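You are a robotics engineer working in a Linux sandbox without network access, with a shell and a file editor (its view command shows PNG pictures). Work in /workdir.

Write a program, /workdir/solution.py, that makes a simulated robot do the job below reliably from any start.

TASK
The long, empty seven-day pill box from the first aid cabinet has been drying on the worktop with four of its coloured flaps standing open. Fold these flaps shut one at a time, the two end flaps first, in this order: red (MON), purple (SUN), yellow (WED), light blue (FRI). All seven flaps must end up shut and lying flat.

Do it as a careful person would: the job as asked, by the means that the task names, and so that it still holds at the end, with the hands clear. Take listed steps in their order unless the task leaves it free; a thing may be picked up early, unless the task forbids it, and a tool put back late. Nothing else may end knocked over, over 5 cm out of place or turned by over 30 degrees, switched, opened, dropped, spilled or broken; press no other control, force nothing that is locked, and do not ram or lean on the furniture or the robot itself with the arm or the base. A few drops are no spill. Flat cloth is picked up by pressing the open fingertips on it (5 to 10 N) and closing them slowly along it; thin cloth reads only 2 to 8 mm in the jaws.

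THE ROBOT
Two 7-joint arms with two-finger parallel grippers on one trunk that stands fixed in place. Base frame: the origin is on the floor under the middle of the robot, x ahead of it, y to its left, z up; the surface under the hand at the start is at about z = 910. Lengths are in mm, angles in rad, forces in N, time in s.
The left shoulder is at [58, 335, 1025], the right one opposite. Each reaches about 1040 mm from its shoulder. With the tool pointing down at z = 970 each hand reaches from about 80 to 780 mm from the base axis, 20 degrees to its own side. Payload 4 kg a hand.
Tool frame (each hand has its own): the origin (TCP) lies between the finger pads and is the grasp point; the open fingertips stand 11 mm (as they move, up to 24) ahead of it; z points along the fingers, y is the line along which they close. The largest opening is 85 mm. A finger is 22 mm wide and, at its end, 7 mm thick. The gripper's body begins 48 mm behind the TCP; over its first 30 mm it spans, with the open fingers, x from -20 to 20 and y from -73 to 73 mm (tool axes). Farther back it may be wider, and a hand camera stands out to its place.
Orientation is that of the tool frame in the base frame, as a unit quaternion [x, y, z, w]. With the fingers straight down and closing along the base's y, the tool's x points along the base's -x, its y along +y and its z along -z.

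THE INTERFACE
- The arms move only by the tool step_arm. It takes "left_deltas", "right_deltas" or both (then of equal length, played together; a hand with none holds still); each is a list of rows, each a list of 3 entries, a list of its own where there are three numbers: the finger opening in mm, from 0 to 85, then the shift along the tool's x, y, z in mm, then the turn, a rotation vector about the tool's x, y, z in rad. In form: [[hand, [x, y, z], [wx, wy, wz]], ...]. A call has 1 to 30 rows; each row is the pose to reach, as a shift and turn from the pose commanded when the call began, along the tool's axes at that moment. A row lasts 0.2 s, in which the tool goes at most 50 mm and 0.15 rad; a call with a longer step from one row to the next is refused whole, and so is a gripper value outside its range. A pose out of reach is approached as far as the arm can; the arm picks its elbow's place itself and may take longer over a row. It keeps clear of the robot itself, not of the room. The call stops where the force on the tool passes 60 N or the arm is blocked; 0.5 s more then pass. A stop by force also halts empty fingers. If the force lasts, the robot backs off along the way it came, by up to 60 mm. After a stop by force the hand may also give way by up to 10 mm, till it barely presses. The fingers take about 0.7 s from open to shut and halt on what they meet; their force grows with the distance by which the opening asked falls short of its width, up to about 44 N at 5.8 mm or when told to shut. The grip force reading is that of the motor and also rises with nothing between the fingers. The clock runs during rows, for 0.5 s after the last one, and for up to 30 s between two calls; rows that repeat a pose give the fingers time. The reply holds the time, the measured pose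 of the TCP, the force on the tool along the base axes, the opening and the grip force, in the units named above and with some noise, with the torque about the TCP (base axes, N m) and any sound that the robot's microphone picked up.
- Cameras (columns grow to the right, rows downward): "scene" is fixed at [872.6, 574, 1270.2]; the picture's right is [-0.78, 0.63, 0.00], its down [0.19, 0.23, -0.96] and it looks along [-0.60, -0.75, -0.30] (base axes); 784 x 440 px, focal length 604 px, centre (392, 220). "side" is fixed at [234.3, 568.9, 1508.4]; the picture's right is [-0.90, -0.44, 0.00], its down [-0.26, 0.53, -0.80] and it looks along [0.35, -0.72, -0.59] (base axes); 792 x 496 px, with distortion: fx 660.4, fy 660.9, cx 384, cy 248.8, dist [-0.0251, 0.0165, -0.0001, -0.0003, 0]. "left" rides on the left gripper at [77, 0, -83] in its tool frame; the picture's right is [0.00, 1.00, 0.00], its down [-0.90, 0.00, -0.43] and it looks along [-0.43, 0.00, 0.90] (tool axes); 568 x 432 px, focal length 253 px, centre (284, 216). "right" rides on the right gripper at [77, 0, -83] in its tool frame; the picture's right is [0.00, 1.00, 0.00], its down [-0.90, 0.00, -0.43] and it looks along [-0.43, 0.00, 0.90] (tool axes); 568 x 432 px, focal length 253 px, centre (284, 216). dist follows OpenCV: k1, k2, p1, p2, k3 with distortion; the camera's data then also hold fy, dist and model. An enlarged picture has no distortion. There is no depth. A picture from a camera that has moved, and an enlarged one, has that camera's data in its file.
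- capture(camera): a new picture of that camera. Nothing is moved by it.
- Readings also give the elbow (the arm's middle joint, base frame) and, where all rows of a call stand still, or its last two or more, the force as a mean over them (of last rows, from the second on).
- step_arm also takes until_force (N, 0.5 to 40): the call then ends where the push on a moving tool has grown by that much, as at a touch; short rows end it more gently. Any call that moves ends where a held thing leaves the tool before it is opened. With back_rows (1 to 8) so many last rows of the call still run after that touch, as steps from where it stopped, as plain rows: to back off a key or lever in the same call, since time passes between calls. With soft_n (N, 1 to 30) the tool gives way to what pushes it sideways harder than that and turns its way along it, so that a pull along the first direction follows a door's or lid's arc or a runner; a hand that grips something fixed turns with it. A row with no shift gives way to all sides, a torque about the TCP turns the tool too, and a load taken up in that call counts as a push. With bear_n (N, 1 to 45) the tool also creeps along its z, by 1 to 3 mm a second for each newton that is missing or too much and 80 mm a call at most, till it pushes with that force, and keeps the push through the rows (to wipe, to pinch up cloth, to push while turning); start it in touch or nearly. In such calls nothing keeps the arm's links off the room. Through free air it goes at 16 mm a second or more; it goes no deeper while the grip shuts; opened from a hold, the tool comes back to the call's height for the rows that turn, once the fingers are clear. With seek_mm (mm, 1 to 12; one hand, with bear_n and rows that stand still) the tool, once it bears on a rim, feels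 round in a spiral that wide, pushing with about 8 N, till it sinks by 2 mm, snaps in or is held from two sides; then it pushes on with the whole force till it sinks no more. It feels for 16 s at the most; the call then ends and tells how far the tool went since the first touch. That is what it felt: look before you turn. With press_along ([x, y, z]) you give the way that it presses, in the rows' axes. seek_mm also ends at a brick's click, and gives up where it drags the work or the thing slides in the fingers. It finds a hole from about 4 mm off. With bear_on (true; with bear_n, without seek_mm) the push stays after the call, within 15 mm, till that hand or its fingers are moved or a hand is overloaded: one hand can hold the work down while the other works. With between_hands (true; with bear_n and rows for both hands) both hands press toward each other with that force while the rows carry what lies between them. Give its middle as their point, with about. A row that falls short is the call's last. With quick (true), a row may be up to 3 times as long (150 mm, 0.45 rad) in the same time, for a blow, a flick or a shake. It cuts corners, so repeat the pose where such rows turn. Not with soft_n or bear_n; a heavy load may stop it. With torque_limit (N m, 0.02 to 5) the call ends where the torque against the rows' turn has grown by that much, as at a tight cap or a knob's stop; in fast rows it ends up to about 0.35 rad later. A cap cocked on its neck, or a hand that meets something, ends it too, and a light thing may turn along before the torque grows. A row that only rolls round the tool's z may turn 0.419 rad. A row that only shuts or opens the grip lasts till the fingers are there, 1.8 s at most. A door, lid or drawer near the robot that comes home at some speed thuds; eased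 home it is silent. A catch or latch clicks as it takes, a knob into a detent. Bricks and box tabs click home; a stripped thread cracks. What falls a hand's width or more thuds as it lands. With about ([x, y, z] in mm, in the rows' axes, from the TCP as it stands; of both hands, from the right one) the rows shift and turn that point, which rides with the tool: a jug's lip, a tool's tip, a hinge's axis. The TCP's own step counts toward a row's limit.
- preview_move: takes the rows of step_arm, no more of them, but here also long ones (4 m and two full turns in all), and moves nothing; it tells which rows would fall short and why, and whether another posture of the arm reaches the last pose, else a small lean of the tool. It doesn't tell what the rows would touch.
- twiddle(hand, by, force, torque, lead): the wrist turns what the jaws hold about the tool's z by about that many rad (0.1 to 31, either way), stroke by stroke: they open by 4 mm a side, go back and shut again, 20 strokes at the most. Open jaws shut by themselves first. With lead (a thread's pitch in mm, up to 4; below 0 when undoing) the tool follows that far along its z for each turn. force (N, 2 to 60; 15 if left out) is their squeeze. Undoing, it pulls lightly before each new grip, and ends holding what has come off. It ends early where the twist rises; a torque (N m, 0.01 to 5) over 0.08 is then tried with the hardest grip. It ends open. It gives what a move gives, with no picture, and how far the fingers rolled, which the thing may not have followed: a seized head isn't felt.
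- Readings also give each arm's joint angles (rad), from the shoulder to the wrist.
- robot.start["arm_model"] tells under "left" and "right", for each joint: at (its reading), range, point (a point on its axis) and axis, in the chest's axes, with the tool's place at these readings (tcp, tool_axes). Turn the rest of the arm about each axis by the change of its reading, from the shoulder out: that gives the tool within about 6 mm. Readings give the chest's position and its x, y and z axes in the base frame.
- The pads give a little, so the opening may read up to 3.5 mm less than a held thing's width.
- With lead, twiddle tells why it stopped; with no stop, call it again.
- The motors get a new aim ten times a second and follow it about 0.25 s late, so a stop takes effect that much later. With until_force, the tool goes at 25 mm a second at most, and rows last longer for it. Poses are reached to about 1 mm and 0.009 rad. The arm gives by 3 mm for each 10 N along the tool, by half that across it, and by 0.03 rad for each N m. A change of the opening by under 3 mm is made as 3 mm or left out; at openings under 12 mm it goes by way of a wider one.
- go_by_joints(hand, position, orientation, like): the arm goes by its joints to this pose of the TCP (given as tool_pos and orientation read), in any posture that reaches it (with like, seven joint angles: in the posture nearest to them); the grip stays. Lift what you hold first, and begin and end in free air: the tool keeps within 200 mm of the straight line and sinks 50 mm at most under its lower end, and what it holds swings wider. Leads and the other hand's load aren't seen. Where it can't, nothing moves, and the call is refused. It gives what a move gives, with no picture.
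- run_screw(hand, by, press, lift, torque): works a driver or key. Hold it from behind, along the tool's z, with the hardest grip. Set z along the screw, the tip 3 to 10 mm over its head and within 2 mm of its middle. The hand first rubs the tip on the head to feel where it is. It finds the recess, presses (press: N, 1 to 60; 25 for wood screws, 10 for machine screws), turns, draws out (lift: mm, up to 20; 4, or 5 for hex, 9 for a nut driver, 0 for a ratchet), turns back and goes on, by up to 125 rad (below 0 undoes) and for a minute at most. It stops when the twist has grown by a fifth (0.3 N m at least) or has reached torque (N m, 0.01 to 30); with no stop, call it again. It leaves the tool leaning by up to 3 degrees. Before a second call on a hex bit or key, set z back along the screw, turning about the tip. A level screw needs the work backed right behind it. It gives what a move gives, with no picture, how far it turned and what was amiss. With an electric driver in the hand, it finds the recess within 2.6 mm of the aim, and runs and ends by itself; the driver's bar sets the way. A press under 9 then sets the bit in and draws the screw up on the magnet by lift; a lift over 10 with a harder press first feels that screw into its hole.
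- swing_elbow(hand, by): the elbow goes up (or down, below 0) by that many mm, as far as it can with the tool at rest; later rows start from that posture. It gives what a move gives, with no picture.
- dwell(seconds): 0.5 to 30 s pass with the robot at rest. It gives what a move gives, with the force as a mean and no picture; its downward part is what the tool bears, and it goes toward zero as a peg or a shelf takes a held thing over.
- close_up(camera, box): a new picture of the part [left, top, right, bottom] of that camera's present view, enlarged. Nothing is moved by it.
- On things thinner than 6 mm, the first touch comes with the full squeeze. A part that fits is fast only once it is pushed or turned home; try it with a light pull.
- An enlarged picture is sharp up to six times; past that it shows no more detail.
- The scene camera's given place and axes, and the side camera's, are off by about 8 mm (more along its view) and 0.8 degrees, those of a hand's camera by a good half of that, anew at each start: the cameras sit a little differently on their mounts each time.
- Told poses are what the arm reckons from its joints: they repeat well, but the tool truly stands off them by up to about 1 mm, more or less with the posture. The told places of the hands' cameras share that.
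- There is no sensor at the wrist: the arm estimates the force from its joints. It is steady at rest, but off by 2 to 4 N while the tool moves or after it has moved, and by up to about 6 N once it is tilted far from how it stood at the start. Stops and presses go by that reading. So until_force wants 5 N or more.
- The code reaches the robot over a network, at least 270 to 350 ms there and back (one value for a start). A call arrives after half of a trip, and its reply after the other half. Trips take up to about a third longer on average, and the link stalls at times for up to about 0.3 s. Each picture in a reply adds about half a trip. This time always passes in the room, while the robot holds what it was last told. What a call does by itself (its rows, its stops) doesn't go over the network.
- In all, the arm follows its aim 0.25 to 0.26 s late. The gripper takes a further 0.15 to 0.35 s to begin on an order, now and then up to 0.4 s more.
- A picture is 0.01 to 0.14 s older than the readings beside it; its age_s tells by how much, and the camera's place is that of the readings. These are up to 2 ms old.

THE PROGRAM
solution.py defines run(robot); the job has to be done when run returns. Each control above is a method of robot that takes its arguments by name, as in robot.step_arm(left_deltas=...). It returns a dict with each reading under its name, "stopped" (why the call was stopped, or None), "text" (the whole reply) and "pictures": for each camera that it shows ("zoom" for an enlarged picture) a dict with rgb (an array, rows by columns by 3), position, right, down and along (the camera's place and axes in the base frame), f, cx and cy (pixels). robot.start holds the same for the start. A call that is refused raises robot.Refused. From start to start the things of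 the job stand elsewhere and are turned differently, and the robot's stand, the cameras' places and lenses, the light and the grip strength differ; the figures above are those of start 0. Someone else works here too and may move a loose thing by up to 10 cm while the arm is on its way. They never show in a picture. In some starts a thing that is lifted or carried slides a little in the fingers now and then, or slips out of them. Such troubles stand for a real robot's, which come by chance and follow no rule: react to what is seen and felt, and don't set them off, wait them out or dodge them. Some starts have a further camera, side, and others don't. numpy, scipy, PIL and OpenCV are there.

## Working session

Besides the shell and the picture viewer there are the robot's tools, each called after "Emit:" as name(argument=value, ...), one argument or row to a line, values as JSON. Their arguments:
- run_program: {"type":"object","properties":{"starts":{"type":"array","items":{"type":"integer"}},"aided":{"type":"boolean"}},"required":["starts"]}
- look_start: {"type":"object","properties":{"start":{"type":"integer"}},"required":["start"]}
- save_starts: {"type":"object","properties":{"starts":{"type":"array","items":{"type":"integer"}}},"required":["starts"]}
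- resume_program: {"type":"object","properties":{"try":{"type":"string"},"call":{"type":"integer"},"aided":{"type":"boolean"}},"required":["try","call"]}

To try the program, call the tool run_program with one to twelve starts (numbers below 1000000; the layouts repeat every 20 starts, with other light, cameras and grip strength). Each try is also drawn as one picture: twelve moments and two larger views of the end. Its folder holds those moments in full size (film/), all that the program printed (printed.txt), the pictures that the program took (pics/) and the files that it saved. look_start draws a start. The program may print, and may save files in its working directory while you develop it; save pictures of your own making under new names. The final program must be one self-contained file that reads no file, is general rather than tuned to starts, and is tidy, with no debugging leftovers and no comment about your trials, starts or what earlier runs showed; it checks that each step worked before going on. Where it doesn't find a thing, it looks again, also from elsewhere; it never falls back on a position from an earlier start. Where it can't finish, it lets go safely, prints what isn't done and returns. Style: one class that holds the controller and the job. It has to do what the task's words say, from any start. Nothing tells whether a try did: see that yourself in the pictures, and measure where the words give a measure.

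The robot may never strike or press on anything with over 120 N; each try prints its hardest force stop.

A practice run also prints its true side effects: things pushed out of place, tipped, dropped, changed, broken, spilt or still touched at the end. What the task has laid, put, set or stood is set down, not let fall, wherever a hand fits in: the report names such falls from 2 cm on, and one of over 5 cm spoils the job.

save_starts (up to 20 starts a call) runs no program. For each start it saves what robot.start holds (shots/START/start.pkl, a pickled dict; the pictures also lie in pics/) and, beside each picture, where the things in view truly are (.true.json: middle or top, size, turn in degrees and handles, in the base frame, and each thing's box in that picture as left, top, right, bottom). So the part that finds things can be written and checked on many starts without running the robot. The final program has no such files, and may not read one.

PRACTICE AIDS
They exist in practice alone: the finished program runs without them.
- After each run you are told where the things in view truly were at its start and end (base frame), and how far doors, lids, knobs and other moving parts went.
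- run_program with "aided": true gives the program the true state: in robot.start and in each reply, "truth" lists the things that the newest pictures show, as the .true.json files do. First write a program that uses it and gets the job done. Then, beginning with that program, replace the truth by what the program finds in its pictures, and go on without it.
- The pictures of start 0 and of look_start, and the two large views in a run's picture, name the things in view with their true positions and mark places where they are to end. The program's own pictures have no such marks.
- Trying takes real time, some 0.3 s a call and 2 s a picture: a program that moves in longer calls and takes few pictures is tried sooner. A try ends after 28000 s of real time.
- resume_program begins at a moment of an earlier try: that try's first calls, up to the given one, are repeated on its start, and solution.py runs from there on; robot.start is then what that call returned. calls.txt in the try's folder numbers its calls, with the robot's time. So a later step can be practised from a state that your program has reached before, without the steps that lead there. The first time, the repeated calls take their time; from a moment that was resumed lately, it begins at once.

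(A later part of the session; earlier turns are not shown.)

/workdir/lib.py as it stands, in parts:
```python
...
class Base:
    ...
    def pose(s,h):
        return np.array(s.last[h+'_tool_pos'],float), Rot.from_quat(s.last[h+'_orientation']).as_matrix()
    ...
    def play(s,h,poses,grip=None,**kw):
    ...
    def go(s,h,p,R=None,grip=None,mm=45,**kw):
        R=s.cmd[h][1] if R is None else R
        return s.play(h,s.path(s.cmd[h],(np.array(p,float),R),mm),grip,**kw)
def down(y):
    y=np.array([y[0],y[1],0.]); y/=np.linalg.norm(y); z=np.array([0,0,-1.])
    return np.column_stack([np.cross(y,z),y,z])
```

View /workdir/v/a.jpg

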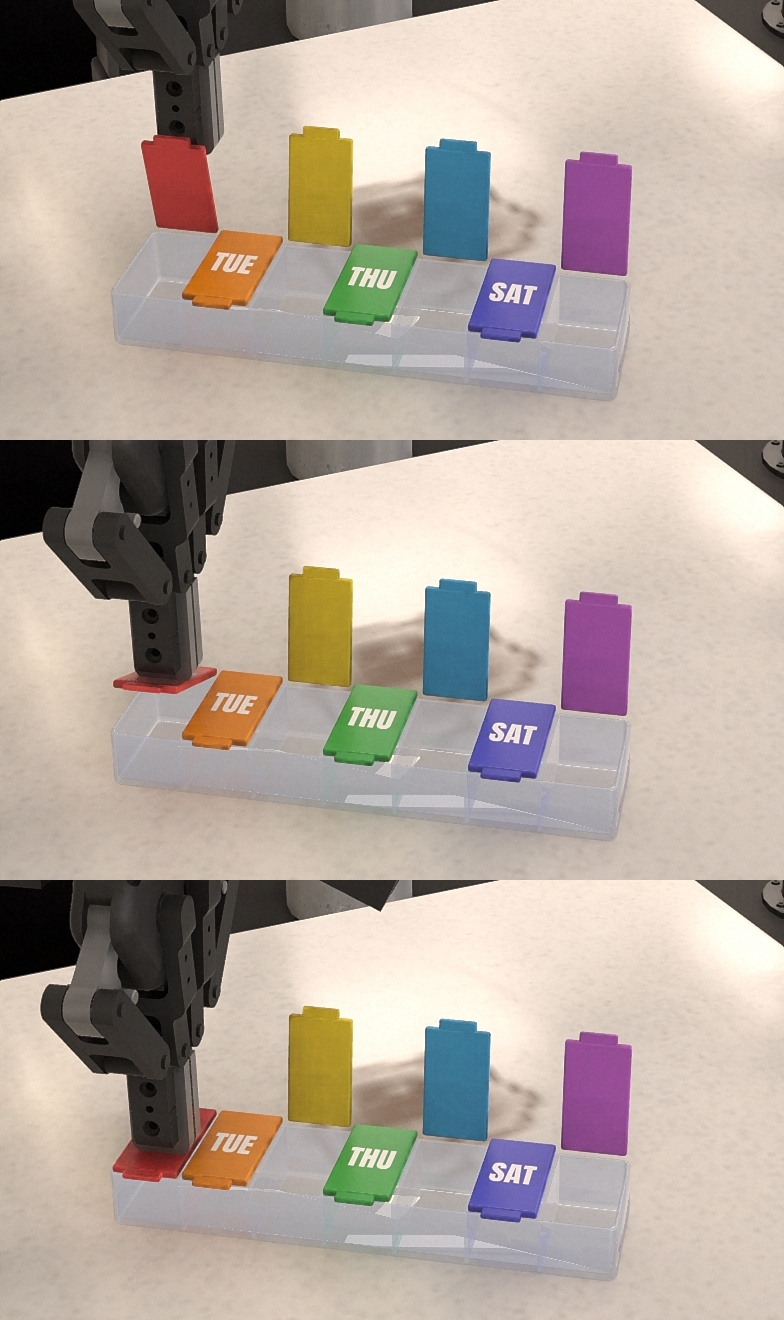

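```bash
cd /workdir; cat > exp.py <<'E'
def run(robot):
    s=Base(robot)
    h='right'
    def prev(tag,rows):
        try:
            r=robot.preview_move(**{h+'_deltas':rows}); print(tag,{k:v for k,v in r.items() if k!='truth'})
        except robot.Refused as e: print(tag,'REFUSED',e)
    prev('ok',[[85,[-100,0,0],[0,0,0]]])
    prev('far',[[85,[-100,0,0],[0,0,0]],[85,[-600,0,0],[0,0,0]]])
    prev('roll+',[[85,[0,0,0],[0,0,a]] for a in (1,2,3,4)])
    prev('roll-',[[85,[0,0,0],[0,0,-a]] for a in (1,2,3,4)])
    prev('other',[[85,[0,300,0],[0,0,0]]])
    box=[t for t in robot.start['truth'] if t['name']=='pill box'][0]
    c=np.array(box['centre']); a=np.radians(box['yaw']); u=np.array([np.cos(a),np.sin(a),0]); f=np.array([u[1],-u[0],0]); Z=np.array([0,0,1.])
    s.go('left',[350,330,1150])
    R=down(f)
    hinge=c-78*u-22*f+12*Z
    s.go(h,hinge-30*f+130*Z,R,grip=0)
    def tcp(q): return q-7*f+24*Z
    r=36
    P=lambda deg: tcp(hinge+r*(np.cos(np.radians(deg))*f+np.sin(np.radians(deg))*Z))
    s.go(h,P(130))
    s.play(h,[(P(d),R) for d in np.linspace(125,25,18)],until_force=8)
    print({k:v for k,v in s.last.items() if k not in('truth','text') and 'left' not in k})
    s.go(h,s.cmd[h][0]-25*Z,mm=1.2,until_force=8)
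    print({k:v for k,v in s.last.items() if k not in('truth','text') and 'left' not in k}); print(s.last['text'][:400])
    s.last=robot.dwell(seconds=0.5)
    print({k:v for k,v in s.last.items() if k not in('truth','text') and 'left' not in k})
    p=s.cmd[h][0]+80*Z
    s.go(h,p); print(p,s.pose(h)[0])
    r=robot.capture(camera='right'); print(r.keys(), r['text'])
    try: robot.capture(camera='nothing')
    except robot.Refused as e: print('REF',e)
E
cat lib.py exp.py > solution.py
```

```text
(no output)
```

Emit:
run_program(
  starts=[4],
  aided=true,
)

```text
start 4: the program ran to its end; ended at 21 s after 14 calls; force stops 0; side effects: none; picture: runs/003_start4/film.png
truly, at the start (base frame, mm): flip middle [600.0, -138.0, 955.0], turned to 100.0 degrees (shut 0.0, open 125.0); flip middle [576.0, 16.0, 955.0], turned to 100.0 degrees (shut 0.0, open 125.0); flip middle [592.0, -87.0, 955.0], turned to 100.0 degrees (shut 0.0, open 125.0); flip middle [584.0, -36.0, 955.0], turned to 100.0 degrees (shut 0.0, open 125.0); flip middle [606.0, -6.0, 934.0], turned to -0.0 degrees (shut 0.0, open 125.0); flip middle [622.0, -109.0, 934.0], turned to -0.0 degrees (shut 0.0, open 125.0); flip middle [614.0, -57.0, 934.0], turned to -0.0 degrees (shut 0.0, open 125.0); pill box middle [613.0, -57.0, 921.0], turned 99.0 degrees; sponge middle [764.0, 155.0, 926.0]; top drawer middle [661.0, 5.0, 787.0], slid to 0.0 (shut 0.0, open 475.0)
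truly, at the end (base frame, mm): flip middle [627.0, -134.0, 934.0], turned to -0.0 degrees (shut 0.0, open 125.0); flip middle [576.0, 16.0, 955.0], turned to 100.0 degrees (shut 0.0, open 125.0); flip middle [592.0, -87.0, 955.0], turned to 100.0 degrees (shut 0.0, open 125.0); flip middle [584.0, -36.0, 955.0], turned to 100.0 degrees (shut 0.0, open 125.0); flip middle [622.0, -109.0, 934.0], turned to -0.0 degrees (shut 0.0, open 125.0); flip middle [614.0, -57.0, 934.0], turned to -0.0 degrees (shut 0.0, open 125.0); pill box middle [613.0, -57.0, 921.0], turned 99.0 degrees; flip middle [606.0, -6.0, 934.0], turned to -0.0 degrees (shut 0.0, open 125.0); top drawer middle [661.0, 5.0, 787.0], slid to 0.0 (shut 0.0, open 475.0); sponge middle [764.0, 155.0, 926.0]; second drawer middle [661.0, 5.0, 641.0], slid to 0.0 (shut 0.0, open 475.0)
truly, parts that move: flip turns from 0 (shut) to 125 (open) degrees: 100 at the start, 100 to 100 on the way, 100 at the end; flip turns from 0 (shut) to 125 (open) degrees: 100 at the start, 100 to 100 on the way, 100 at the end; flip turns from 0 (shut) to 125 (open) degrees: 100 at the start, 100 to 100 on the way, 100 at the end; flip turns from 0 (shut) to 125 (open) degrees: 100 at the start, 100 to 100 on the way, 100 at the end; flip turns from 0 (shut) to 125 (open) degrees: -0 at the start, -0 to -0 on the way, -0 at the end; flip turns from 0 (shut) to 125 (open) degrees: -0 at the start, -0 to -0 on the way, -0 at the end; flip turns from 0 (shut) to 125 (open) degrees: -0 at the start, -0 to -0 on the way, -0 at the end; top drawer slides from 0 (shut) to 475 (open) mm: 0 at the start, 0 to 0 on the way, 0 at the end
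, 0.7, -1.4], 'right_ft_torque': [-0.13, -0.4, 0.06], 'right_width': 0.0, 'right_grip_force': 32.9, 'right_joint angles': [0.059, 0.855, -0.702, 0.942, 0.511, 1.489, 1.117], 'right_elbow': [375.0, -318.0, 1303.8], "right joints allow a turn about the tool's z of": [4.712, -2.094], 'chest position': [-0.1, -0.1, 1024.8], 'chest axes': [[1.0, 0.0, 0.0], [0.0, 1.0, 0.0], [0.0, 0.0, 1.0]], 'pictures': {}}
STOPPED stopped in row 16 (right hand): the force on the tool changed by as much as was asked; the commanded pose now lies on the row's line, as far along as the tool got
{'stopped': "stopped in row 16 (right hand): the force on the tool changed by as much as was asked; the commanded pose now lies on the row's line, as far along as the tool got", 't': 17.5, 'right_tool_pos': [629.1, -133.3, 959.8], 'right_orientation': [0.65, 0.76, 0.001, 0.001], 'right_force': [-1.9, 0.6, 1.2], 'right_ft_torque': [-0.18, -0.33, -0.03], 'right_width': 0.0, 'right_grip_force': 30.8, 'right_joint angles': [0.054, 0.862, -0.696, 0.97, 0.513, 1.456, 1.11], 'right_elbow': [377.0, -319.0, 1301.9], "right joints allow a turn about the tool's z of": [4.712, -2.094], 'chest position': [-0.1, -0.1, 1024.8], 'chest axes': [[1.0, 0.0, 0.0], [0.0, 1.0, 0.0], [0.0, 0.0, 1.0]], 'stopped in row 16 (right hand)': "the force on the tool changed by as much as was asked; the commanded pose now lies on the row's line, as far along as the tool got", 'pictures': {}}
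t: 17.5
left_tool_pos: [349.8, 329.7, 1150.1]
left_orientation: [0.001, 1.0, 0.0, 0.0]
left_force: [1.2, 0.9, -0.7]
left_ft_torque: [0.05, 0.1, -0.04]
left_width: 85.3
left_grip_force: 0.0
left_joint angles: [-1.258, 0.492, -1.946, 1.557, 0.464, 1.758, 2.503]
left_elbow: [106.0, 519.0, 1397.9]
right_tool_pos: [629.1, -133.3, 959.8]
right_orientation: [0.65, 0.76, 0.001, 0.001]
right_force: [-1.9, 
{'stopped': None, 't': 18.8, 'right_tool_pos': [629.1, -133.1, 959.8], 'right_orientation': [0.649, 0.76, 0.001, 0.001], 'right_force': [-1.8, 0.8, 0.8], 'right_mean force': [-1.82, 0.78, 0.78], 'right_ft_torque': [-0.18, -0.34, -0.03], 'right_width': 0.0, 'right_grip_force': 30.6, 'right_joint angles': [0.054, 0.862, -0.696, 0.972, 0.513, 1.454, 1.11], 'right_elbow': [377.0, -319.0, 1301.9], 'chest position': [-0.1, -0.1, 1024.8], 'chest axes': [[1.0, 0.0, 0.0], [0.0, 1.0, 0.0], [0.0, 0.0, 1.0]], 'pictures': {}}
[ 629.1 -133.3 1039.8] [ 628.9 -132.9 1039.6]
dict_keys(['stopped', 'text', 'taken', 'truth', 'pictures']) taken
REF no such camera
```

```bash
cd /workdir; d=$(ls -d runs/* | tail -1); cut -c1-1200 $d/printed.txt | head -40
```

```text
ok {'stopped': None, 'text': 'every row is in reach', 'every row is in reach': '', 'pictures': {}}
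far {'stopped': None, 'text': 'right hand would fall short: row 2 (row 2: joint 6 at its end (1 is at the shoulder); short by 351.0 mm and 0.0 rad; no clear posture reaches the last pose from here)', 'right hand would fall short': 'row 2 (row 2: joint 6 at its end (1 is at the shoulder); short by 351.0 mm and 0.0 rad; no clear posture reaches the last pose from here)', 'pictures': {}}
roll+ {'stopped': None, 'text': 'every row is in reach', 'every row is in reach': '', 'pictures': {}}
roll- {'stopped': None, 'text': 'right hand would fall short: row 2, 3, 4 (row 2: joint 6, 7 at its end (1 is at the shoulder); short by 1.0 mm and 0.698 rad; another posture of the arm reaches the last pose)', 'right hand would fall short': 'row 2, 3, 4 (row 2: joint 6, 7 at its end (1 is at the shoulder); short by 1.0 mm and 0.698 rad; another posture of the arm reaches the last pose)', 'pictures': {}}
other {'stopped': None, 'text': 'right hand would fall short: row 1 (row 1: the arm would meet the other arm; short by 50.0 mm and 0.0 rad; no clear posture reaches the last pose from here; it does with the tool turned by [0.262, 0.0, 0.0] rad about the base axes)', 'right hand would fall short': 'row 1 (row 1: the arm would meet the other arm; short by 50.0 mm and 0.0 rad; no clear posture reaches the last pose from here; it does with the tool turned by [0.262, 0.0, 0.0] rad about the base axes)', 'pictures': {}}
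{'stopped': None, 't': 13.6, 'right_tool_pos': [629.1, -133.5, 972.1], 'right_orientation': [0.65, 0.76, 0.001, 0.001], 'right_force': [-2.4, 0.7, -1.4], 'right_ft_torque': [-0.13, -0.4, 0.06], 'right_width': 0.0, 'right_grip_force': 32.9, 'right_joint angles': [0.059, 0.855, -0.702, 0.942, 0.511, 1.489, 1.117], 'right_elbow': [375.0, -318.0, 1303.8], "right joints allow a turn about the tool's z of": [4.712, -2.094], 'chest position': [-0.1, -0.1, 1024.8], 'chest axes': [[1.0, 0.0, 0.0], [0.0, 1.0, 0.0], [0.0, 0.0, 1.0]], 'pictures': {}}
STOPPED stopped in row 16 (right hand): the force on the tool changed by as much as was asked; the commanded pose now lies on the row's line, as far along as the tool got
{'stopped': "stopped in row 16 (right hand): the force on the tool changed by as much as was asked; the commanded pose now lies on the row's line, as far along as the tool got", 't': 17.5, 'right_tool_pos': [629.1, -133.3, 959.8], 'right_orientation': [0.65, 0.76, 0.001, 0.001], 'right_force': [-1.9, 0.6, 1.2], 'right_ft_torque': [-0.18, -0.33, -0.03], 'right_width': 0.0, 'right_grip_force': 30.8, 'right_joint angles': [0.054, 0.862, -0.696, 0.97, 0.513, 1.456, 1.11], 'right_elbow': [377.0, -319.0, 1301.9], "right joints allow a turn about the tool's z of": [4.712, -2.094], 'chest position': [-0.1, -0.1, 1024.8], 'chest axes': [[1.0, 0.0, 0.0], [0.0, 1.0, 0.0], [0.0, 0.0, 1.0]], 'stopped in row 16 (right hand)': "the force on the tool changed by as much as was asked; the commanded pose now lies on the row's line, as far along as the tool got", 'pictures': {}}
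t: 17.5
left_tool_pos: [349.8, 329.7, 1150.1]
left_orientation: [0.001, 1.0, 0.0, 0.0]
left_force: [1.2, 0.9, -0.7]
left_ft_torque: [0.05, 0.1, -0.04]
left_width: 85.3
left_grip_force: 0.0
left_joint angles: [-1.258, 0.492, -1.946, 1.557, 0.464, 1.758, 2.503]
left_elbow: [106.0, 519.0, 1397.9]
right_tool_pos: [629.1, -133.3, 959.8]
right_orientation: [0.65, 0.76, 0.001, 0.001]
right_force: [-1.9, 
{'stopped': None, 't': 18.8, 'right_tool_pos': [629.1, -133.1, 959.8], 'right_orientation': [0.649, 0.76, 0.001, 0.001], 'right_force': [-1.8, 0.8, 0.8], 'right_mean force': [-1.82, 0.78, 0.78], 'right_ft_torque': [-0.18, -0.34, -0.03], 'right_width': 0.0, 'right_grip_force': 30.6, 'right_joint angles': [0.054, 0.862, -0.696, 0.972, 0.513, 1.454, 1.11], 'right_elbow': [377.0, -319.0, 1301.9], 'chest position': [-0.1, -0.1, 1024.8], 'chest axes': [[1.0, 0.0, 0.0], [0.0, 1.0, 0.0], [0.0, 0.0, 1.0]], 'pictures': {}}
[ 629.1 -133.3 1039.8] [ 628.9 -132.9 1039.6]
dict_keys(['stopped', 'text', 'taken', 'truth', 'pictures']) taken
REF no such camera
```

```bash
cd /workdir; cat > aided.py <<'E'
import pickle
import numpy as np
from scipy.spatial.transform import Rotation

UP = np.array([0.0, 0.0, 1.0])
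DAYS = ("MON", "TUE", "WED", "THU", "FRI", "SAT", "SUN")
ORDER = (0, 6, 2, 4)
PITCH, FLAP_LENGTH, FLAP_WIDTH, FLAP_TOP, BOX_HEIGHT = 26.0, 47.0, 24.0, 2.0, 23.0
TIP = 24.0
TIP_CORNERS = np.array([[x, y, 0.0] for x in (-11, 11) for y in (-7, 7)])
HAND_HEIGHTS = (0, 36, 44, 88, 160)
HAND_HALF_X = (11, 11, 20, 20, 45)
HAND_HALF_Y = (8, 15, 33, 64, 50)
CAMERA = np.array([77.0, 0.0, -83.0])
HOVER = FLAP_LENGTH + 22


class Box:
    def __init__(self, origin, yaw, angles):
        self.origin, self.yaw, self.angles = np.array(origin, float), yaw, np.array(angles, float)
        self.along = np.array([np.cos(yaw), np.sin(yaw), 0.0])
        self.front = np.cross(self.along, UP)

    def hinge(self, i):
        return self.origin + (i - 3) * PITCH * self.along

    def outward(self, angle):
        return np.cos(np.radians(angle)) * self.front + np.sin(np.radians(angle)) * UP

    def flap_points(self, i):
        return np.array([self.hinge(i) + r * self.outward(self.angles[i]) + s * self.along
                         for r in np.linspace(0, FLAP_LENGTH, 4) for s in (-FLAP_WIDTH / 2, 0, FLAP_WIDTH / 2)])


def attitude(lean, heading):
    c, s = np.cos(heading), np.sin(heading)
    return Rotation.from_rotvec(lean).as_matrix() @ np.array([[c, s, 0], [s, -c, 0], [0, 0, -1.0]])


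def lean_and_heading(axes):
    axis = np.cross(-UP, axes[:, 2])
    lean = axis / np.sinc(np.arccos(np.clip(-axes[2, 2], -1, 1)) / np.pi)
    x = Rotation.from_rotvec(-lean).apply(axes[:, 0])
    return lean, np.arctan2(x[1], x[0])


def wrap(a):
    return (a + np.pi) % (2 * np.pi) - np.pi


def hand_distance(points, tip, axes):
    q = (points - tip) @ axes
    h = -q[:, 2]
    gaps = [np.abs(q[:, 0]) - np.interp(h, HAND_HEIGHTS, HAND_HALF_X),
            0.8 * (np.abs(q[:, 1]) - np.interp(h, HAND_HEIGHTS, HAND_HALF_Y)), -h]
    camera = np.linalg.norm(q + [0, 0, TIP] - CAMERA - [5, 0, -10], axis=1) - 28
    return np.minimum(np.linalg.norm(np.maximum(gaps, 0), axis=0), camera)


def hidden_by_hand(points, tip, axes):
    eye = CAMERA - [0, 0, TIP]
    q = (points - tip) @ axes
    share = (eye[0] - 14) / np.maximum(eye[0] - q[:, 0], 1e-6)
    hit = eye + share[:, None] * (q - eye)
    h = -hit[:, 2]
    return (share < 1) & (h > 0) & (np.abs(hit[:, 1]) < np.interp(h, HAND_HEIGHTS, HAND_HALF_Y))


def in_view(points, tip, axes):
    q = (points - tip) @ axes - (CAMERA - [0, 0, TIP])
    depth = q @ [-0.43, 0, 0.90]
    return (np.abs(q[:, 1]) < 1.05 * depth) & (np.abs(q @ [-0.90, 0, -0.43]) < 0.8 * depth) & ~hidden_by_hand(points, tip, axes)


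def stroke(box, i, axes):
    corners = TIP_CORNERS @ axes.T

    def contact(direction):
        w = np.exp(corners @ direction / 1.5)
        return w @ corners / w.sum()

    def support(angle):
        return (corners @ box.outward(angle - 90)).max() + FLAP_TOP

    low = contact(-UP)
    base = box.hinge(i) - (low @ box.along) * box.along
    ahead = 25 - low @ box.front
    radii = [(ahead + support(30) / 2) / np.cos(np.pi / 6), 35 - contact(box.front)[2]]
    arc = [base + np.interp(a, [30, 90], radii) * box.outward(a) + support(a) * box.outward(a + 90)
           for a in np.arange(max(box.angles[i], 100) + 5, 29, -5)]
    entry = arc[0].copy()
    while hand_distance(box.flap_points(i), entry, axes).min() < 14:
        entry -= box.front
    pressed = base + ahead * box.front + support(0) * UP
    return [entry] + arc, pressed


def hover(box, tip):
    return np.array([tip[0], tip[1], box.origin[2] + HOVER])


class Job:
    def __init__(self, robot):
        self.robot, self.state = robot, robot.start
        self.hand = None
        self.log = []
        self.grip = {"left": 85, "right": 85}

    def pose(self, hand):
        axes = Rotation.from_quat(self.state[hand + "_orientation"]).as_matrix()
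        return np.array(self.state[hand + "_tool_pos"]) + TIP * axes[:, 2], axes

    def rows(self, hand, poses):
        tip0, axes0 = self.pose(hand)
        rows, last = [], np.zeros(3)
        for tip, axes in poses:
            turn = Rotation.from_matrix(axes0.T @ axes).as_rotvec()
            if np.linalg.norm(turn - last) > np.pi:
                turn *= 1 - 2 * np.pi / np.linalg.norm(turn)
            last = turn
            shift = axes0.T @ (tip - TIP * axes[:, 2] - tip0 + TIP * axes0[:, 2])
            rows.append([self.grip[hand], shift.tolist(), turn.tolist()])
        return rows

    def path(self, hand, tip, axes, laps=0, mm=35.0, rad=0.12):
        tip0, axes0 = self.pose(hand)
        (lean0, heading0), (lean1, heading1) = lean_and_heading(axes0), lean_and_heading(axes)
        turn = wrap(heading1 - heading0) + 2 * np.pi * laps
        n = int(max(np.linalg.norm(tip - tip0) / mm, np.hypot(turn, np.linalg.norm(lean1 - lean0)) / rad)) + 1
        return [(tip0 + s * (tip - tip0), attitude(lean0 + s * (lean1 - lean0), heading0 + s * turn))
                for s in np.arange(1, n + 1) / n]

    def play(self, hand, poses, **options):
        for k in range(0, len(poses), 24):
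            self.state = self.robot.step_arm(**{hand + "_deltas": self.rows(hand, poses[k:k + 24])}, **options)
            extra = [l for l in self.state["text"].split("\n") if not l.startswith(("left_", "right_", "chest", "t:", "left joints", "right joints", "stopped in"))]
            if extra: print("   TEXT", extra)
            if self.state["stopped"]:
                return False
        return True

    def move(self, tip, laps=0, mm=35.0, **options):
        ok = self.play(self.hand, self.path(self.hand, tip, self.axes, laps, mm), **options)
        e = np.linalg.norm(self.pose(self.hand)[0] - tip)
        if ok and e > 2: print("   off by", e)
        return ok

    def truth_box(self, truth):
        flips = [t for t in truth if t["name"] == "flip"]
        b = [t for t in truth if t["name"] == "pill box"]
        ax = np.array(flips[0]["axis"]); yaw = np.arctan2(-ax[1], -ax[0])
        u = np.array([np.cos(yaw), np.sin(yaw), 0])
        if b:
            o = np.array(b[0]["centre"]) - 22 * np.cross(u, UP) + 12 * UP
        else:
            o = np.mean([t["pivot"] for t in flips if t["now"] > 50], axis=0)
        ang = np.array([100.0, 0, 100, 0, 100, 0, 100]) if not hasattr(self, "box") else self.box.angles.copy()
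        for t in flips:
            ang[int(round((np.array(t["pivot"]) - o) @ u / PITCH)) + 3] = t["now"]
        return Box(o, yaw, ang)

    def look(self, tag):
        r = self.robot.capture(camera=self.hand)
        new = self.truth_box(r["truth"])
        print(tag, "t", self.state["t"], "box", new.origin.round(1), round(np.degrees(new.yaw), 1), new.angles)
        self.box = new
        self.log.append(dict(tag=tag, hand=self.hand, pic=r["pictures"][self.hand], truth=r["truth"], pose=self.pose(self.hand), grip=self.grip[self.hand]))

    def rate(self, axes):
        box = self.box
        gap, seen = 99.0, []
        angles = box.angles.copy()
        for i in ORDER:
            now = Box(box.origin, box.yaw, angles)
            arc, pressed = stroke(now, i, axes)
            others = np.vstack([now.flap_points(k) for k in range(7) if k != i and (angles[k] > 20 or abs(k - i) > 1)])
            for tip in arc[::2] + [pressed]:
                gap = min(gap, hand_distance(others, tip, axes).min())
            lens = pressed + axes @ (CAMERA - [0, 0, TIP])
            gap = min(gap, lens[2] - 28 - (box.origin[2] - BOX_HEIGHT) - 25)
            seen.append(in_view(np.vstack([now.flap_points(k) for k in range(7)]), hover(now, arc[0]), axes).mean())
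            angles[i] = 0
        return gap, min(seen)

    def plan(self):
        box = self.box
        for hand in (("left", "right") if box.origin[1] > 0 else ("right", "left")):
            other = "left" if hand == "right" else "right"
            tip, axes = self.pose(other)
            side = 1 if other == "left" else -1
            if side * tip[1] < 330:
                self.play(other, self.path(other, np.array([330, side * 350, max(tip[2], 1130)]), axes))
            joints = np.array(self.robot.start["arm_model"][hand]["point"]) + self.state["chest position"]
            shoulder = joints[1]
            out = (box.origin - shoulder) * [1, 1, 0]
            out /= np.linalg.norm(out)
            for lean in np.radians(np.arange(0, 46, 7.5)):
                options = []
                for roll in np.radians(np.arange(-180, 180, 22.5)):
                    axes = attitude(lean * np.cross(out, UP), box.yaw - np.pi / 2 + roll)
                    keys = []
                    for i in ORDER[:2]:
                        arc, pressed = stroke(box, i, axes)
                        keys += [hover(box, arc[0]), pressed, hover(box, pressed)]
                    stretch = max(np.linalg.norm(k - 334 * axes[:, 2] - shoulder) for k in keys)
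                    if stretch > 700:
                        continue
                    gap, seen = self.rate(axes)
                    if gap >= 12:
                        options.append((min(gap, 20) / 40 + seen - 0.05 * abs(roll), axes, keys, roll, gap, seen, stretch))
                for score, axes, keys, roll, gap, seen, stretch in sorted(options, key=lambda o: -o[0])[:6]:
                    view = hover(box, box.origin) + 30 * UP - 25 * out * (lean > 0)
                    turn = wrap(lean_and_heading(axes)[1] - lean_and_heading(self.pose(hand)[1])[1])
                    for laps in (0, -np.sign(turn)):
                        poses = self.path(hand, view, axes, laps, 150, 0.5)
                        poses += [(k + 10 * out, axes) for k in keys]
                        poses += [(keys[j], axes @ Rotation.from_rotvec([0, 0, a]).as_matrix()) for j in (3, 0) for a in (-0.2, 0.2)]
                        text = self.robot.preview_move(**{hand + "_deltas": self.rows(hand, poses)})["text"]
                        print("plan", hand, "lean", round(np.degrees(lean)), "roll", round(np.degrees(roll)), "laps", laps, "gap %.1f seen %.2f stretch %d" % (gap, seen, stretch), text[:200])
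                        if "short" not in text:
                            self.hand, self.axes = hand, axes
                            self.move(view, laps)
                            self.look("open")
                            self.grip[hand] = 0
                            self.play(hand, [(view, axes)] * 4)
                            return
        raise RuntimeError("no plan")

    def run(self):
        self.box = self.truth_box(self.robot.start["truth"])
        self.plan()
        self.look("view")
        for i in ORDER:
            for _ in range(3):
                arc, pressed = stroke(self.box, i, self.axes)
                self.move(hover(self.box, arc[0]))
                old = self.box
                self.look("hover%d" % i)
                if np.linalg.norm(old.hinge(i) - self.box.hinge(i)) < 3:
                    break
            if not self.move(arc[0], mm=5, until_force=8): print("  stop going down")
            if i == 0: self.look("entry%d" % i)
            n = int(np.linalg.norm(arc[1] - arc[0]) / 4) + 1
            pts = list(np.linspace(arc[0], arc[1], n + 1)[1:]) + arc[2:]
            if not self.play(self.hand, [(p, self.axes) for p in pts], until_force=8): print("  stop in arc")
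            ok = self.move(pressed - 10 * UP, mm=1.3, until_force=10)
            print("  pressed", not ok, (self.pose(self.hand)[0] - pressed).round(1), self.state[self.hand + "_force"], self.state[self.hand + "_joint angles"])
            self.move(hover(self.box, pressed), mm=20)
            self.look("after%d" % i)
        self.move(hover(self.box, self.box.origin + 10 * self.box.front) + 20 * UP)
        self.look("end")
        pickle.dump(self.log, open("log.pkl", "wb"))


def run(robot):
    Job(robot).run()
E
cp aided.py solution.py
cat > t_plan.py <<'E'
import pickle,json,glob,numpy as np,time
import aided
class R:
    def preview_move(s,**k): return {'text':'ok'}
class Stop(Exception): pass
for s in range(20):
    r=R(); r.start=pickle.load(open(f'shots/{s}/start.pkl','rb'))
    tr=sum([json.load(open(f))['things'] for f in glob.glob(f'shots/{s}/pics/*.true.json')],[])
    tr=list({(t['name'],tuple(t['centre'])):t for t in tr}.values())
    j=aided.Job(r); j.box=j.truth_box(tr); j.play=lambda *a,**k:True
    def mv(*a,**k): raise Stop()
    j.move=mv
    t=time.time(); print(s,j.box.origin.round(),round(np.degrees(j.box.yaw)),end=' ')
    try: j.plan()
    except Stop: pass
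E
python3 t_plan.py
```

```text
0 [561. 107. 933.] 124 plan left lean 7 roll -22 laps 0 gap 19.4 seen 0.98 stretch 670 ok
1 [447.  28. 933.] -168 plan left lean 0 roll 0 laps 0 gap 14.2 seen 0.96 stretch 651 ok
2 [348. -86. 933.] 138 plan right lean 0 roll 0 laps 0 gap 14.2 seen 0.96 stretch 518 ok
3 [433.   2. 933.] -42 plan left lean 0 roll 0 laps 0 gap 14.2 seen 0.96 stretch 654 ok
4 [591. -61. 933.] 99 plan right lean 7 roll 0 laps 0 gap 15.5 seen 0.99 stretch 688 ok
5 [524. -13. 933.] -11 plan right lean 7 roll 22 laps 0 gap 21.7 seen 0.93 stretch 677 ok
6 [528. -18. 933.] -179 plan right lean 7 roll -22 laps 0 gap 19.2 seen 0.98 stretch 683 ok
7 [498. 117. 933.] 103 plan left lean 0 roll 0 laps 0 gap 14.2 seen 0.96 stretch 633 ok
8 [630. -18. 933.] 108 plan right lean 15 roll -90 laps 0 gap 18.5 seen 0.37 stretch 682 ok
9 [820. -70. 933.] -72 plan right lean 38 roll 0 laps 0 gap 16.8 seen 0.63 stretch 695 ok
10 [ 609. -194.  933.] -140 plan right lean 7 roll -22 laps 0 gap 20.7 seen 0.90 stretch 680 ok
11 [ 482. -160.  933.] -55 plan right lean 0 roll 0 laps 0 gap 14.2 seen 0.96 stretch 600 ok
12 [524.  20. 933.] 107 plan left lean 7 roll -22 laps 0 gap 17.7 seen 0.98 stretch 676 ok
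13 [ 790. -143.  933.] -59 plan right lean 38 roll 0 laps 0 gap 19.6 seen 0.51 stretch 662 ok
14 [492.  74. 933.] 125 plan left lean 0 roll 0 laps 0 gap 14.2 seen 0.96 stretch 666 ok
15 [510.  21. 933.] -10 plan left lean 7 roll 22 laps 0 gap 19.4 seen 0.96 stretch 668 ok
16 [549.  86. 933.] -106 plan left lean 0 roll 0 laps 0 gap 14.2 seen 0.96 stretch 675 ok
17 [613.  45. 933.] -99 plan left lean 15 roll 22 laps 0 gap 21.3 seen 0.85 stretch 674 ok
18 [ 729. -213.  933.] 158 plan right lean 22 roll -45 laps 0 gap 17.6 seen 0.88 stretch 697 ok
19 [ 569. -152.  933.] 111 plan right lean 0 roll 0 laps 0 gap 14.2 seen 0.96 stretch 647 ok
```

```bash
cd /workdir; python3 - <<'E'
s=open('aided.py').read()
a=s.index("            for lean in np.radians(np.arange(0, 46, 7.5)):")
b=s.index("        raise RuntimeError")
s=s[:a]+'''            options = []
            for lean in np.radians(np.arange(0, 46, 7.5)):
                for roll in np.radians(np.arange(-180, 180, 22.5)):
                    axes = attitude(lean * np.cross(out, UP), box.yaw - np.pi / 2 + roll)
                    keys = []
                    for i in ORDER[:2]:
                        arc, pressed = stroke(box, i, axes)
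                        keys += [hover(box, arc[0]), pressed, hover(box, pressed)]
                    stretch = max(np.linalg.norm(k - 334 * axes[:, 2] - shoulder) for k in keys)
                    if stretch > 705:
                        continue
                    gap, seen = self.rate(axes)
                    if gap >= 12:
                        options.append((min(gap, 14) / 40 + seen - 0.08 * abs(roll) - 0.5 * lean, axes, keys, roll, gap, seen, stretch, lean))
            for score, axes, keys, roll, gap, seen, stretch, lean in sorted(options, key=lambda o: -o[0])[:12]:
                view = hover(box, box.origin) + 30 * UP - 25 * out * (lean > 0)
                turn = wrap(lean_and_heading(axes)[1] - lean_and_heading(self.pose(hand)[1])[1])
                for laps in (0, -np.sign(turn)):
                    poses = self.path(hand, view, axes, laps, 150, 0.5)
                    poses += [(k + 10 * out, axes) for k in keys]
                    poses += [(keys[j], axes @ Rotation.from_rotvec([0, 0, a]).as_matrix()) for j in (3, 0) for a in (-0.2, 0.2)]
                    text = self.robot.preview_move(**{hand + "_deltas": self.rows(hand, poses)})["text"]
                    print("plan", hand, "lean", round(np.degrees(lean)), "roll", round(np.degrees(roll)), "laps", laps, "gap %.1f seen %.2f stretch %d" % (gap, seen, stretch), text[:200])
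                    if "short" not in text:
                        self.hand, self.axes = hand, axes
                        self.move(view, laps)
                        self.look("open")
                        self.grip[hand] = 0
                        self.play(hand, [(view, axes)] * 4)
                        return
'''+s[b:]
open('aided.py','w').write(s)
E
cp aided.py solution.py; time python3 t_plan.py
```

```text
0 [561. 107. 933.] 124 plan left lean 0 roll 0 laps 0 gap 14.2 seen 0.96 stretch 704 ok
1 [447.  28. 933.] -168 plan left lean 0 roll 0 laps 0 gap 14.2 seen 0.96 stretch 651 ok
2 [348. -86. 933.] 138 plan right lean 0 roll 0 laps 0 gap 14.2 seen 0.96 stretch 518 ok
3 [433.   2. 933.] -42 plan left lean 0 roll 0 laps 0 gap 14.2 seen 0.96 stretch 654 ok
4 [591. -61. 933.] 99 plan right lean 7 roll 0 laps 0 gap 15.5 seen 0.99 stretch 688 ok
5 [524. -13. 933.] -11 plan right lean 7 roll 22 laps 0 gap 21.7 seen 0.93 stretch 677 ok
6 [528. -18. 933.] -179 plan right lean 7 roll -22 laps 0 gap 19.2 seen 0.98 stretch 683 ok
7 [498. 117. 933.] 103 plan left lean 0 roll 0 laps 0 gap 14.2 seen 0.96 stretch 633 ok
8 [630. -18. 933.] 108 plan right lean 15 roll -90 laps 0 gap 18.5 seen 0.37 stretch 682 ok
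9 [820. -70. 933.] -72 plan right lean 38 roll 0 laps 0 gap 16.8 seen 0.63 stretch 695 ok
10 [ 609. -194.  933.] -140 plan right lean 7 roll -22 laps 0 gap 20.7 seen 0.90 stretch 680 ok
11 [ 482. -160.  933.] -55 plan right lean 0 roll 0 laps 0 gap 14.2 seen 0.96 stretch 600 ok
12 [524.  20. 933.] 107 plan left lean 7 roll -22 laps 0 gap 17.7 seen 0.98 stretch 676 ok
13 [ 790. -143.  933.] -59 plan right lean 30 roll 0 laps 0 gap 22.6 seen 0.58 stretch 702 ok
14 [492.  74. 933.] 125 plan left lean 0 roll 0 laps 0 gap 14.2 seen 0.96 stretch 666 ok
15 [510.  21. 933.] -10 plan left lean 0 roll 0 laps 0 gap 14.2 seen 0.96 stretch 702 ok
16 [549.  86. 933.] -106 plan left lean 0 roll 0 laps 0 gap 14.2 seen 0.96 stretch 675 ok
17 [613.  45. 933.] -99 plan left lean 15 roll 22 laps 0 gap 21.3 seen 0.85 stretch 674 ok
18 [ 729. -213.  933.] 158 plan right lean 22 roll -45 laps 0 gap 17.6 seen 0.88 stretch 697 ok
19 [ 569. -152.  933.] 111 plan right lean 0 roll 0 laps 0 gap 14.2 seen 0.96 stretch 647 ok
real	0m46.720s
user	0m46.849s
sys	0m0.064s
```

Emit:
run_program(
  starts=[0,9,13],
  aided=true,
)

```text
start 0: the program ran to its end; ended at 84 s after 39 calls; force stops 0; side effects: none; picture: runs/004_start0/film.png
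truly, at the start (base frame, mm): flip middle [601.0, 40.0, 955.0], turned to 100.0 degrees (shut 0.0, open 125.0); flip middle [515.0, 170.0, 955.0], turned to 100.0 degrees (shut 0.0, open 125.0); flip middle [572.0, 84.0, 955.0], turned to 100.0 degrees (shut 0.0, open 125.0); flip middle [544.0, 127.0, 955.0], turned to 100.0 degrees (shut 0.0, open 125.0); flip middle [551.0, 163.0, 934.0], turned to -0.0 degrees (shut 0.0, open 125.0); flip middle [580.0, 120.0, 934.0], turned to -0.0 degrees (shut 0.0, open 125.0); pill box middle [579.0, 119.0, 921.0], turned 124.0 degrees; flip middle [609.0, 77.0, 934.0], turned to -0.0 degrees (shut 0.0, open 125.0); sponge middle [764.0, 155.0, 926.0]
truly, at the end (base frame, mm): flip middle [624.0, 55.0, 934.0], turned to -0.0 degrees (shut 0.0, open 125.0); flip middle [537.0, 185.0, 934.0], turned to -0.0 degrees (shut 0.0, open 125.0); flip middle [595.0, 98.0, 934.0], turned to -0.0 degrees (shut 0.0, open 125.0); flip middle [566.0, 142.0, 934.0], turned to -0.0 degrees (shut 0.0, open 125.0); flip middle [580.0, 120.0, 934.0], turned to -0.0 degrees (shut 0.0, open 125.0); flip middle [551.0, 163.0, 934.0], turned to -0.0 degrees (shut 0.0, open 125.0); flip middle [609.0, 77.0, 934.0], turned to -0.0 degrees (shut 0.0, open 125.0); pill box middle [579.0, 120.0, 921.0], turned 124.0 degrees; sponge middle [764.0, 155.0, 926.0]; top drawer middle [661.0, 5.0, 787.0], slid to 0.0 (shut 0.0, open 475.0); second drawer middle [661.0, 5.0, 641.0], slid to 0.0 (shut 0.0, open 475.0)
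truly, parts that move: flip turns from 0 (shut) to 125 (open) degrees: 100 at the start, -0 to 100 on the way, -0 at the end; flip turns from 0 (shut) to 125 (open) degrees: 100 at the start, 100 to 100 on the way, 100 at the end; flip turns from 0 (shut) to 125 (open) degrees: 100 at the start, -0 to 100 on the way, -0 at the end; flip turns from 0 (shut) to 125 (open) degrees: 100 at the start, 100 to 100 on the way, 100 at the end; flip turns from 0 (shut) to 125 (open) degrees: -0 at the start, -0 to -0 on the way, -0 at the end; flip turns from 0 (shut) to 125 (open) degrees: -0 at the start, -0 to -0 on the way, -0 at the end; flip turns from 0 (shut) to 125 (open) degrees: -0 at the start, -0 to -0 on the way, -0 at the end; top drawer slides from 0 (shut) to 475 (open) mm: 0 at the start, 0 to 0 on the way, 0 at the end
plan left lean 0 roll 0 laps 0 gap 14.2 seen 0.96 stretch 704 left hand would fall short: row 3, 4, 5, 6, 7, 8, 9, 10, 11, 12, 13, 14, 15, 16 (row 3: joint 6, 7 at its end (1 is at the shoulder); short by 8.0 mm and 0.105 rad; another posture of the arm reaches 
plan left lean 0 roll 0 laps 1.0 gap 14.2 seen 0.96 stretch 704 every row is in reach
open t 13.4 box [560.7 106.8 933. ] 123.5 [100.  -0. 100.  -0. 100.  -0. 100.]
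view t 16.0 box [560.7 106.8 933. ] 123.5 [100.  -0. 100.  -0. 100.  -0. 100.]
hover0 t 17.8 box [560.7 106.8 933. ] 123.5 [100.  -0. 100.  -0. 100.  -0. 100.]
entry0 t 20.7 box [560.7 106.8 933. ] 123.5 [100.  -0. 100.  -0. 100.  -0. 100.]
  pressed True [0.2 0.2 0.6] [0.1, 1.4, 2.4] [0.445, 0.845, -0.016, 0.836, 0.014, 1.457, -1.044]
after0 t 32.5 box [560.8 106.7 933. ] 124.0 [ -0.  -0. 100.  -0. 100.  -0. 100.]
hover6 t 34.9 box [560.8 106.7 933. ] 124.0 [ -0.  -0. 100.  -0. 100.  -0. 100.]
  pressed True [-0.9 -0.6  0.5] [0.0, -0.8, 0.9] [0.286, 0.52, -0.007, 1.447, 0.0, 1.176, -0.876]
after6 t 49.3 box [560.8 107.7 933. ] 124.0 [ -0.  -0. 100.  -0. 100.  -0.  -0.]
hover2 t 51.3 box [560.8 107.7 933. ] 124.0 [ -0.  -0. 100.  -0. 100.  -0.  -0.]
  pressed True [-0.4 -0.3  0.5] [1.1, 0.0, 1.2] [0.4, 0.719, -0.003, 1.084, -0.002, 1.339, -0.988]
after2 t 65.6 box [560.8 107.7 933. ] 124.0 [ -0.  -0.  -0.  -0. 100.  -0.  -0.]
hover4 t 67.5 box [560.8 107.7 933. ] 124.0 [ -0.  -0.  -0.  -0. 100.  -0.  -0.]
  pressed True [-0.1 -0.3  0.6] [0.4, 0.5, 2.4] [0.36, 0.614, 0.01, 1.279, -0.002, 1.25, -0.935]
after4 t 81.6 box [560.8 107.7 933. ] 124.0 [-0. -0. -0. -0. -0. -0. -0.]
end t 83.2 box [560.8 107.7 933. ] 124.0 [-0. -0. -0. -0. -0. -0. -0.]

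start 9: the program ran to its end; ended at 84 s after 37 calls; force stops 0; side effects: none; picture: runs/004_start9/film.png
truly, at the start (base frame, mm): flip middle [801.0, 6.0, 955.0], turned to 100.0 degrees (shut 0.0, open 125.0); flip middle [849.0, -143.0, 955.0], turned to 100.0 degrees (shut 0.0, open 125.0); flip middle [817.0, -44.0, 955.0], turned to 100.0 degrees (shut 0.0, open 125.0); flip middle [833.0, -94.0, 955.0], turned to 100.0 degrees (shut 0.0, open 125.0); sponge middle [693.0, 85.0, 926.0]; top drawer middle [590.0, -65.0, 787.0], slid to 0.0 (shut 0.0, open 475.0); flip middle [784.0, -27.0, 934.0], turned to -0.0 degrees (shut 0.0, open 125.0)
truly, at the end (base frame, mm): flip middle [776.0, -2.0, 934.0], turned to -0.0 degrees (shut 0.0, open 125.0); flip middle [824.0, -151.0, 934.0], turned to -0.0 degrees (shut 0.0, open 125.0); flip middle [792.0, -52.0, 934.0], turned to -0.0 degrees (shut 0.0, open 125.0); flip middle [808.0, -101.0, 934.0], turned to -0.0 degrees (shut 0.0, open 125.0); flip middle [800.0, -77.0, 934.0], turned to -0.0 degrees (shut 0.0, open 125.0); flip middle [816.0, -126.0, 934.0], turned to -0.0 degrees (shut 0.0, open 125.0); flip middle [784.0, -27.0, 934.0], turned to -0.0 degrees (shut 0.0, open 125.0); pill box middle [801.0, -76.0, 921.0], turned -72.0 degrees; sponge middle [693.0, 85.0, 926.0]; top drawer middle [590.0, -65.0, 787.0], slid to 0.0 (shut 0.0, open 475.0)
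truly, parts that move: flip turns from 0 (shut) to 125 (open) degrees: 100 at the start, -0 to 100 on the way, -0 at the end; flip turns from 0 (shut) to 125 (open) degrees: 100 at the start, 29.1 to 100 on the way, 29.1 at the end; flip turns from 0 (shut) to 125 (open) degrees: 100 at the start, 100 to 100 on the way, 100 at the end; flip turns from 0 (shut) to 125 (open) degrees: 100 at the start, 100 to 100 on the way, 100 at the end; top drawer slides from 0 (shut) to 475 (open) mm: 0 at the start, 0 to 0 on the way, 0 at the end; flip turns from 0 (shut) to 125 (open) degrees: -0 at the start, -0 to -0 on the way, -0 at the end; flip turns from 0 (shut) to 125 (open) degrees: -0 at the start, -0 to -0 on the way, -0 at the end; flip turns from 0 (shut) to 125 (open) degrees: -0 at the start, -0 to -0 on the way, -0 at the end
plan right lean 38 roll 0 laps 0 gap 16.8 seen 0.63 stretch 695 every row is in reach
open t 9.4 box [820.9 -70.2 933. ] -71.9 [100.  -0. 100.  -0. 100.  -0. 100.]
view t 12.1 box [820.9 -70.2 933. ] -71.9 [100.  -0. 100.  -0. 100.  -0. 100.]
hover0 t 14.5 box [820.9 -70.2 933. ] -71.9 [100.  -0. 100.  -0. 100.  -0. 100.]
entry0 t 17.3 box [820.9 -70.2 933. ] -71.9 [100.  -0. 100.  -0. 100.  -0. 100.]
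  pressed True [-0.3  0.3  1.5] [-0.6, 0.0, 1.4] [0.358, 0.798, -0.213, 1.159, 0.433, 0.569, 2.71]
after0 t 29.8 box [821.  -69.4 933. ] -72.5 [ -0.  -0. 100.  -0. 100.  -0. 100.]
hover6 t 32.4 box [821.  -69.4 933. ] -72.5 [ -0.  -0. 100.  -0. 100.  -0. 100.]
  pressed True [0.3 0.6 1.4] [-0.9, -1.8, 0.7] [-0.07, 0.852, -0.569, 1.166, 0.606, 0.586, 2.871]
after6 t 47.0 box [821.9 -69.2 933. ] -71.9 [ -0.  -0. 100.  -0. 100.  -0.  -0.]
hover2 t 49.3 box [821.9 -69.2 933. ] -71.9 [ -0.  -0. 100.  -0. 100.  -0.  -0.]
  pressed True [0.3 0.3 1.4] [-1.2, -1.7, 0.8] [0.145, 0.833, -0.485, 1.164, 0.677, 0.614, 2.653]
after2 t 64.3 box [821.9 -69.2 933. ] -71.9 [ -0.  -0.  -0.  -0. 100.  -0.  -0.]
hover4 t 66.5 box [821.9 -69.2 933. ] -71.9 [ -0.  -0.  -0.  -0. 100.  -0.  -0.]
  pressed True [ 0.1 -0.7  1.4] [-1.7, -1.9, 0.8] [0.024, 0.841, -0.541, 1.171, 0.648, 0.599, 2.759]
after4 t 81.1 box [821.9 -69.2 933. ] -71.9 [-0. -0. -0. -0. -0. -0. -0.]
end t 82.9 box [821.9 -69.2 933. ] -71.9 [-0. -0. -0. -0. -0. -0. -0.]

start 13: the program crashed; ended at 26 s after 14 calls; force stops 0; side effects: none; picture: runs/004_start13/film.png
truly, at the start (base frame, mm): flip middle [752.0, -74.0, 955.0], turned to 100.0 degrees (shut 0.0, open 125.0); flip middle [833.0, -208.0, 955.0], turned to 100.0 degrees (shut 0.0, open 125.0); flip middle [779.0, -119.0, 955.0], turned to 100.0 degrees (shut 0.0, open 125.0); flip middle [806.0, -163.0, 955.0], turned to 100.0 degrees (shut 0.0, open 125.0); sponge middle [764.0, 156.0, 926.0]; flip middle [743.0, -110.0, 934.0], turned to -0.0 degrees (shut 0.0, open 125.0); top drawer middle [661.0, 6.0, 787.0], slid to 0.0 (shut 0.0, open 475.0); flip middle [770.0, -155.0, 934.0], turned to -0.0 degrees (shut 0.0, open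 125.0); pill box middle [771.0, -154.0, 921.0], turned -59.0 degrees
truly, at the end (base frame, mm): flip middle [752.0, -74.0, 955.0], turned to 100.0 degrees (shut 0.0, open 125.0); flip middle [833.0, -208.0, 955.0], turned to 100.0 degrees (shut 0.0, open 125.0); flip middle [779.0, -119.0, 955.0], turned to 100.0 degrees (shut 0.0, open 125.0); flip middle [806.0, -163.0, 955.0], turned to 100.0 degrees (shut 0.0, open 125.0); flip middle [770.0, -155.0, 934.0], turned to -0.0 degrees (shut 0.0, open 125.0); flip middle [743.0, -110.0, 934.0], turned to -0.0 degrees (shut 0.0, open 125.0); flip middle [797.0, -199.0, 934.0], turned to -0.0 degrees (shut 0.0, open 125.0); pill box middle [771.0, -154.0, 921.0], turned -59.0 degrees; top drawer middle [661.0, 6.0, 787.0], slid to 0.0 (shut 0.0, open 475.0); sponge middle [764.0, 156.0, 926.0]
truly, parts that move: flip turns from 0 (shut) to 125 (open) degrees: 100 at the start, 100 to 100 on the way, 100 at the end; flip turns from 0 (shut) to 125 (open) degrees: 100 at the start, 100 to 100 on the way, 100 at the end; flip turns from 0 (shut) to 125 (open) degrees: 100 at the start, 100 to 100 on the way, 100 at the end; flip turns from 0 (shut) to 125 (open) degrees: 100 at the start, 100 to 100 on the way, 100 at the end; flip turns from 0 (shut) to 125 (open) degrees: -0 at the start, -0 to -0 on the way, -0 at the end; top drawer slides from 0 (shut) to 475 (open) mm: 0 at the start, 0 to 0 on the way, 0 at the end; flip turns from 0 (shut) to 125 (open) degrees: -0 at the start, -0 to -0 on the way, -0 at the end; flip turns from 0 (shut) to 125 (open) degrees: -0 at the start, -0 to -0 on the way, -0 at the end
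plan right lean 30 roll 0 laps 0 gap 22.6 seen 0.58 stretch 702 right hand would fall short: row 8, 9, 11, 12 (row 8: joint 7 at its end (1 is at the shoulder); short by 46.0 mm and 0.0 rad; another posture of the arm reaches the last pose)
plan right lean 30 roll 0 laps -1.0 gap 22.6 seen 0.58 stretch 702 every row is in reach
   off by 3.168946101345747
open t 18.8 box [ 789.8 -142.6  933. ] -58.8 [100.  -0. 100.  -0. 100.  -0. 100.]
view t 21.7 box [ 789.8 -142.6  933. ] -58.8 [100.  -0. 100.  -0. 100.  -0. 100.]
   TEXT ['right hand out of reach, approached as far as the arm can: row 1 (row 1: joint 1, 7 at its end (1 is at the shoulder); short by 36.0 mm and 0.017 rad)']
   off by 101.42102559967732
hover0 t 23.4 box [ 789.8 -142.6  933. ] -58.8 [100.  -0. 100.  -0. 100.  -0. 100.]
   TEXT ['right hand out of reach, approached as far as the arm can: row 3 (row 3: joint 1, 7 at its end (1 is at the shoulder); short by 7.0 mm and 0.017 rad)']
   off by 107.4547579933531
entry0 t 25.4 box [ 789.8 -142.6  933. ] -58.8 [100.  -0. 100.  -0. 100.  -0. 100.]
Traceback (most recent call last):
  File "solution.py", line 256, in run
    Job(robot).run()
    ~~~~~~~~~~~~~~^^
  File "solution.py", line 245, in run
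    if not self.play(self.hand, [(p, self.axes) for p in pts], until_force=8): print("  stop in arc")
           ~~~~~~~~~^^^^^^^^^^^^^^^^^^^^^^^^^^^^^^^^^^^^^^^^^^^^^^^^^^^^^^^^^
  File "solution.py", line 135, in play
    self.state = self.robot.step_arm(**{hand + "_deltas": self.rows(hand, poses[k:k + 24])}, **options)
                 ~~~~~~~~~~~~~~~~~~~^^^^^^^^^^^^^^^^^^^^^^^^^^^^^^^^^^^^^^^^^^^^^^^^^^^^^^^^^^^^^^^^^^^
Refused: row 1 steps farther than a row can; nothing moved
```

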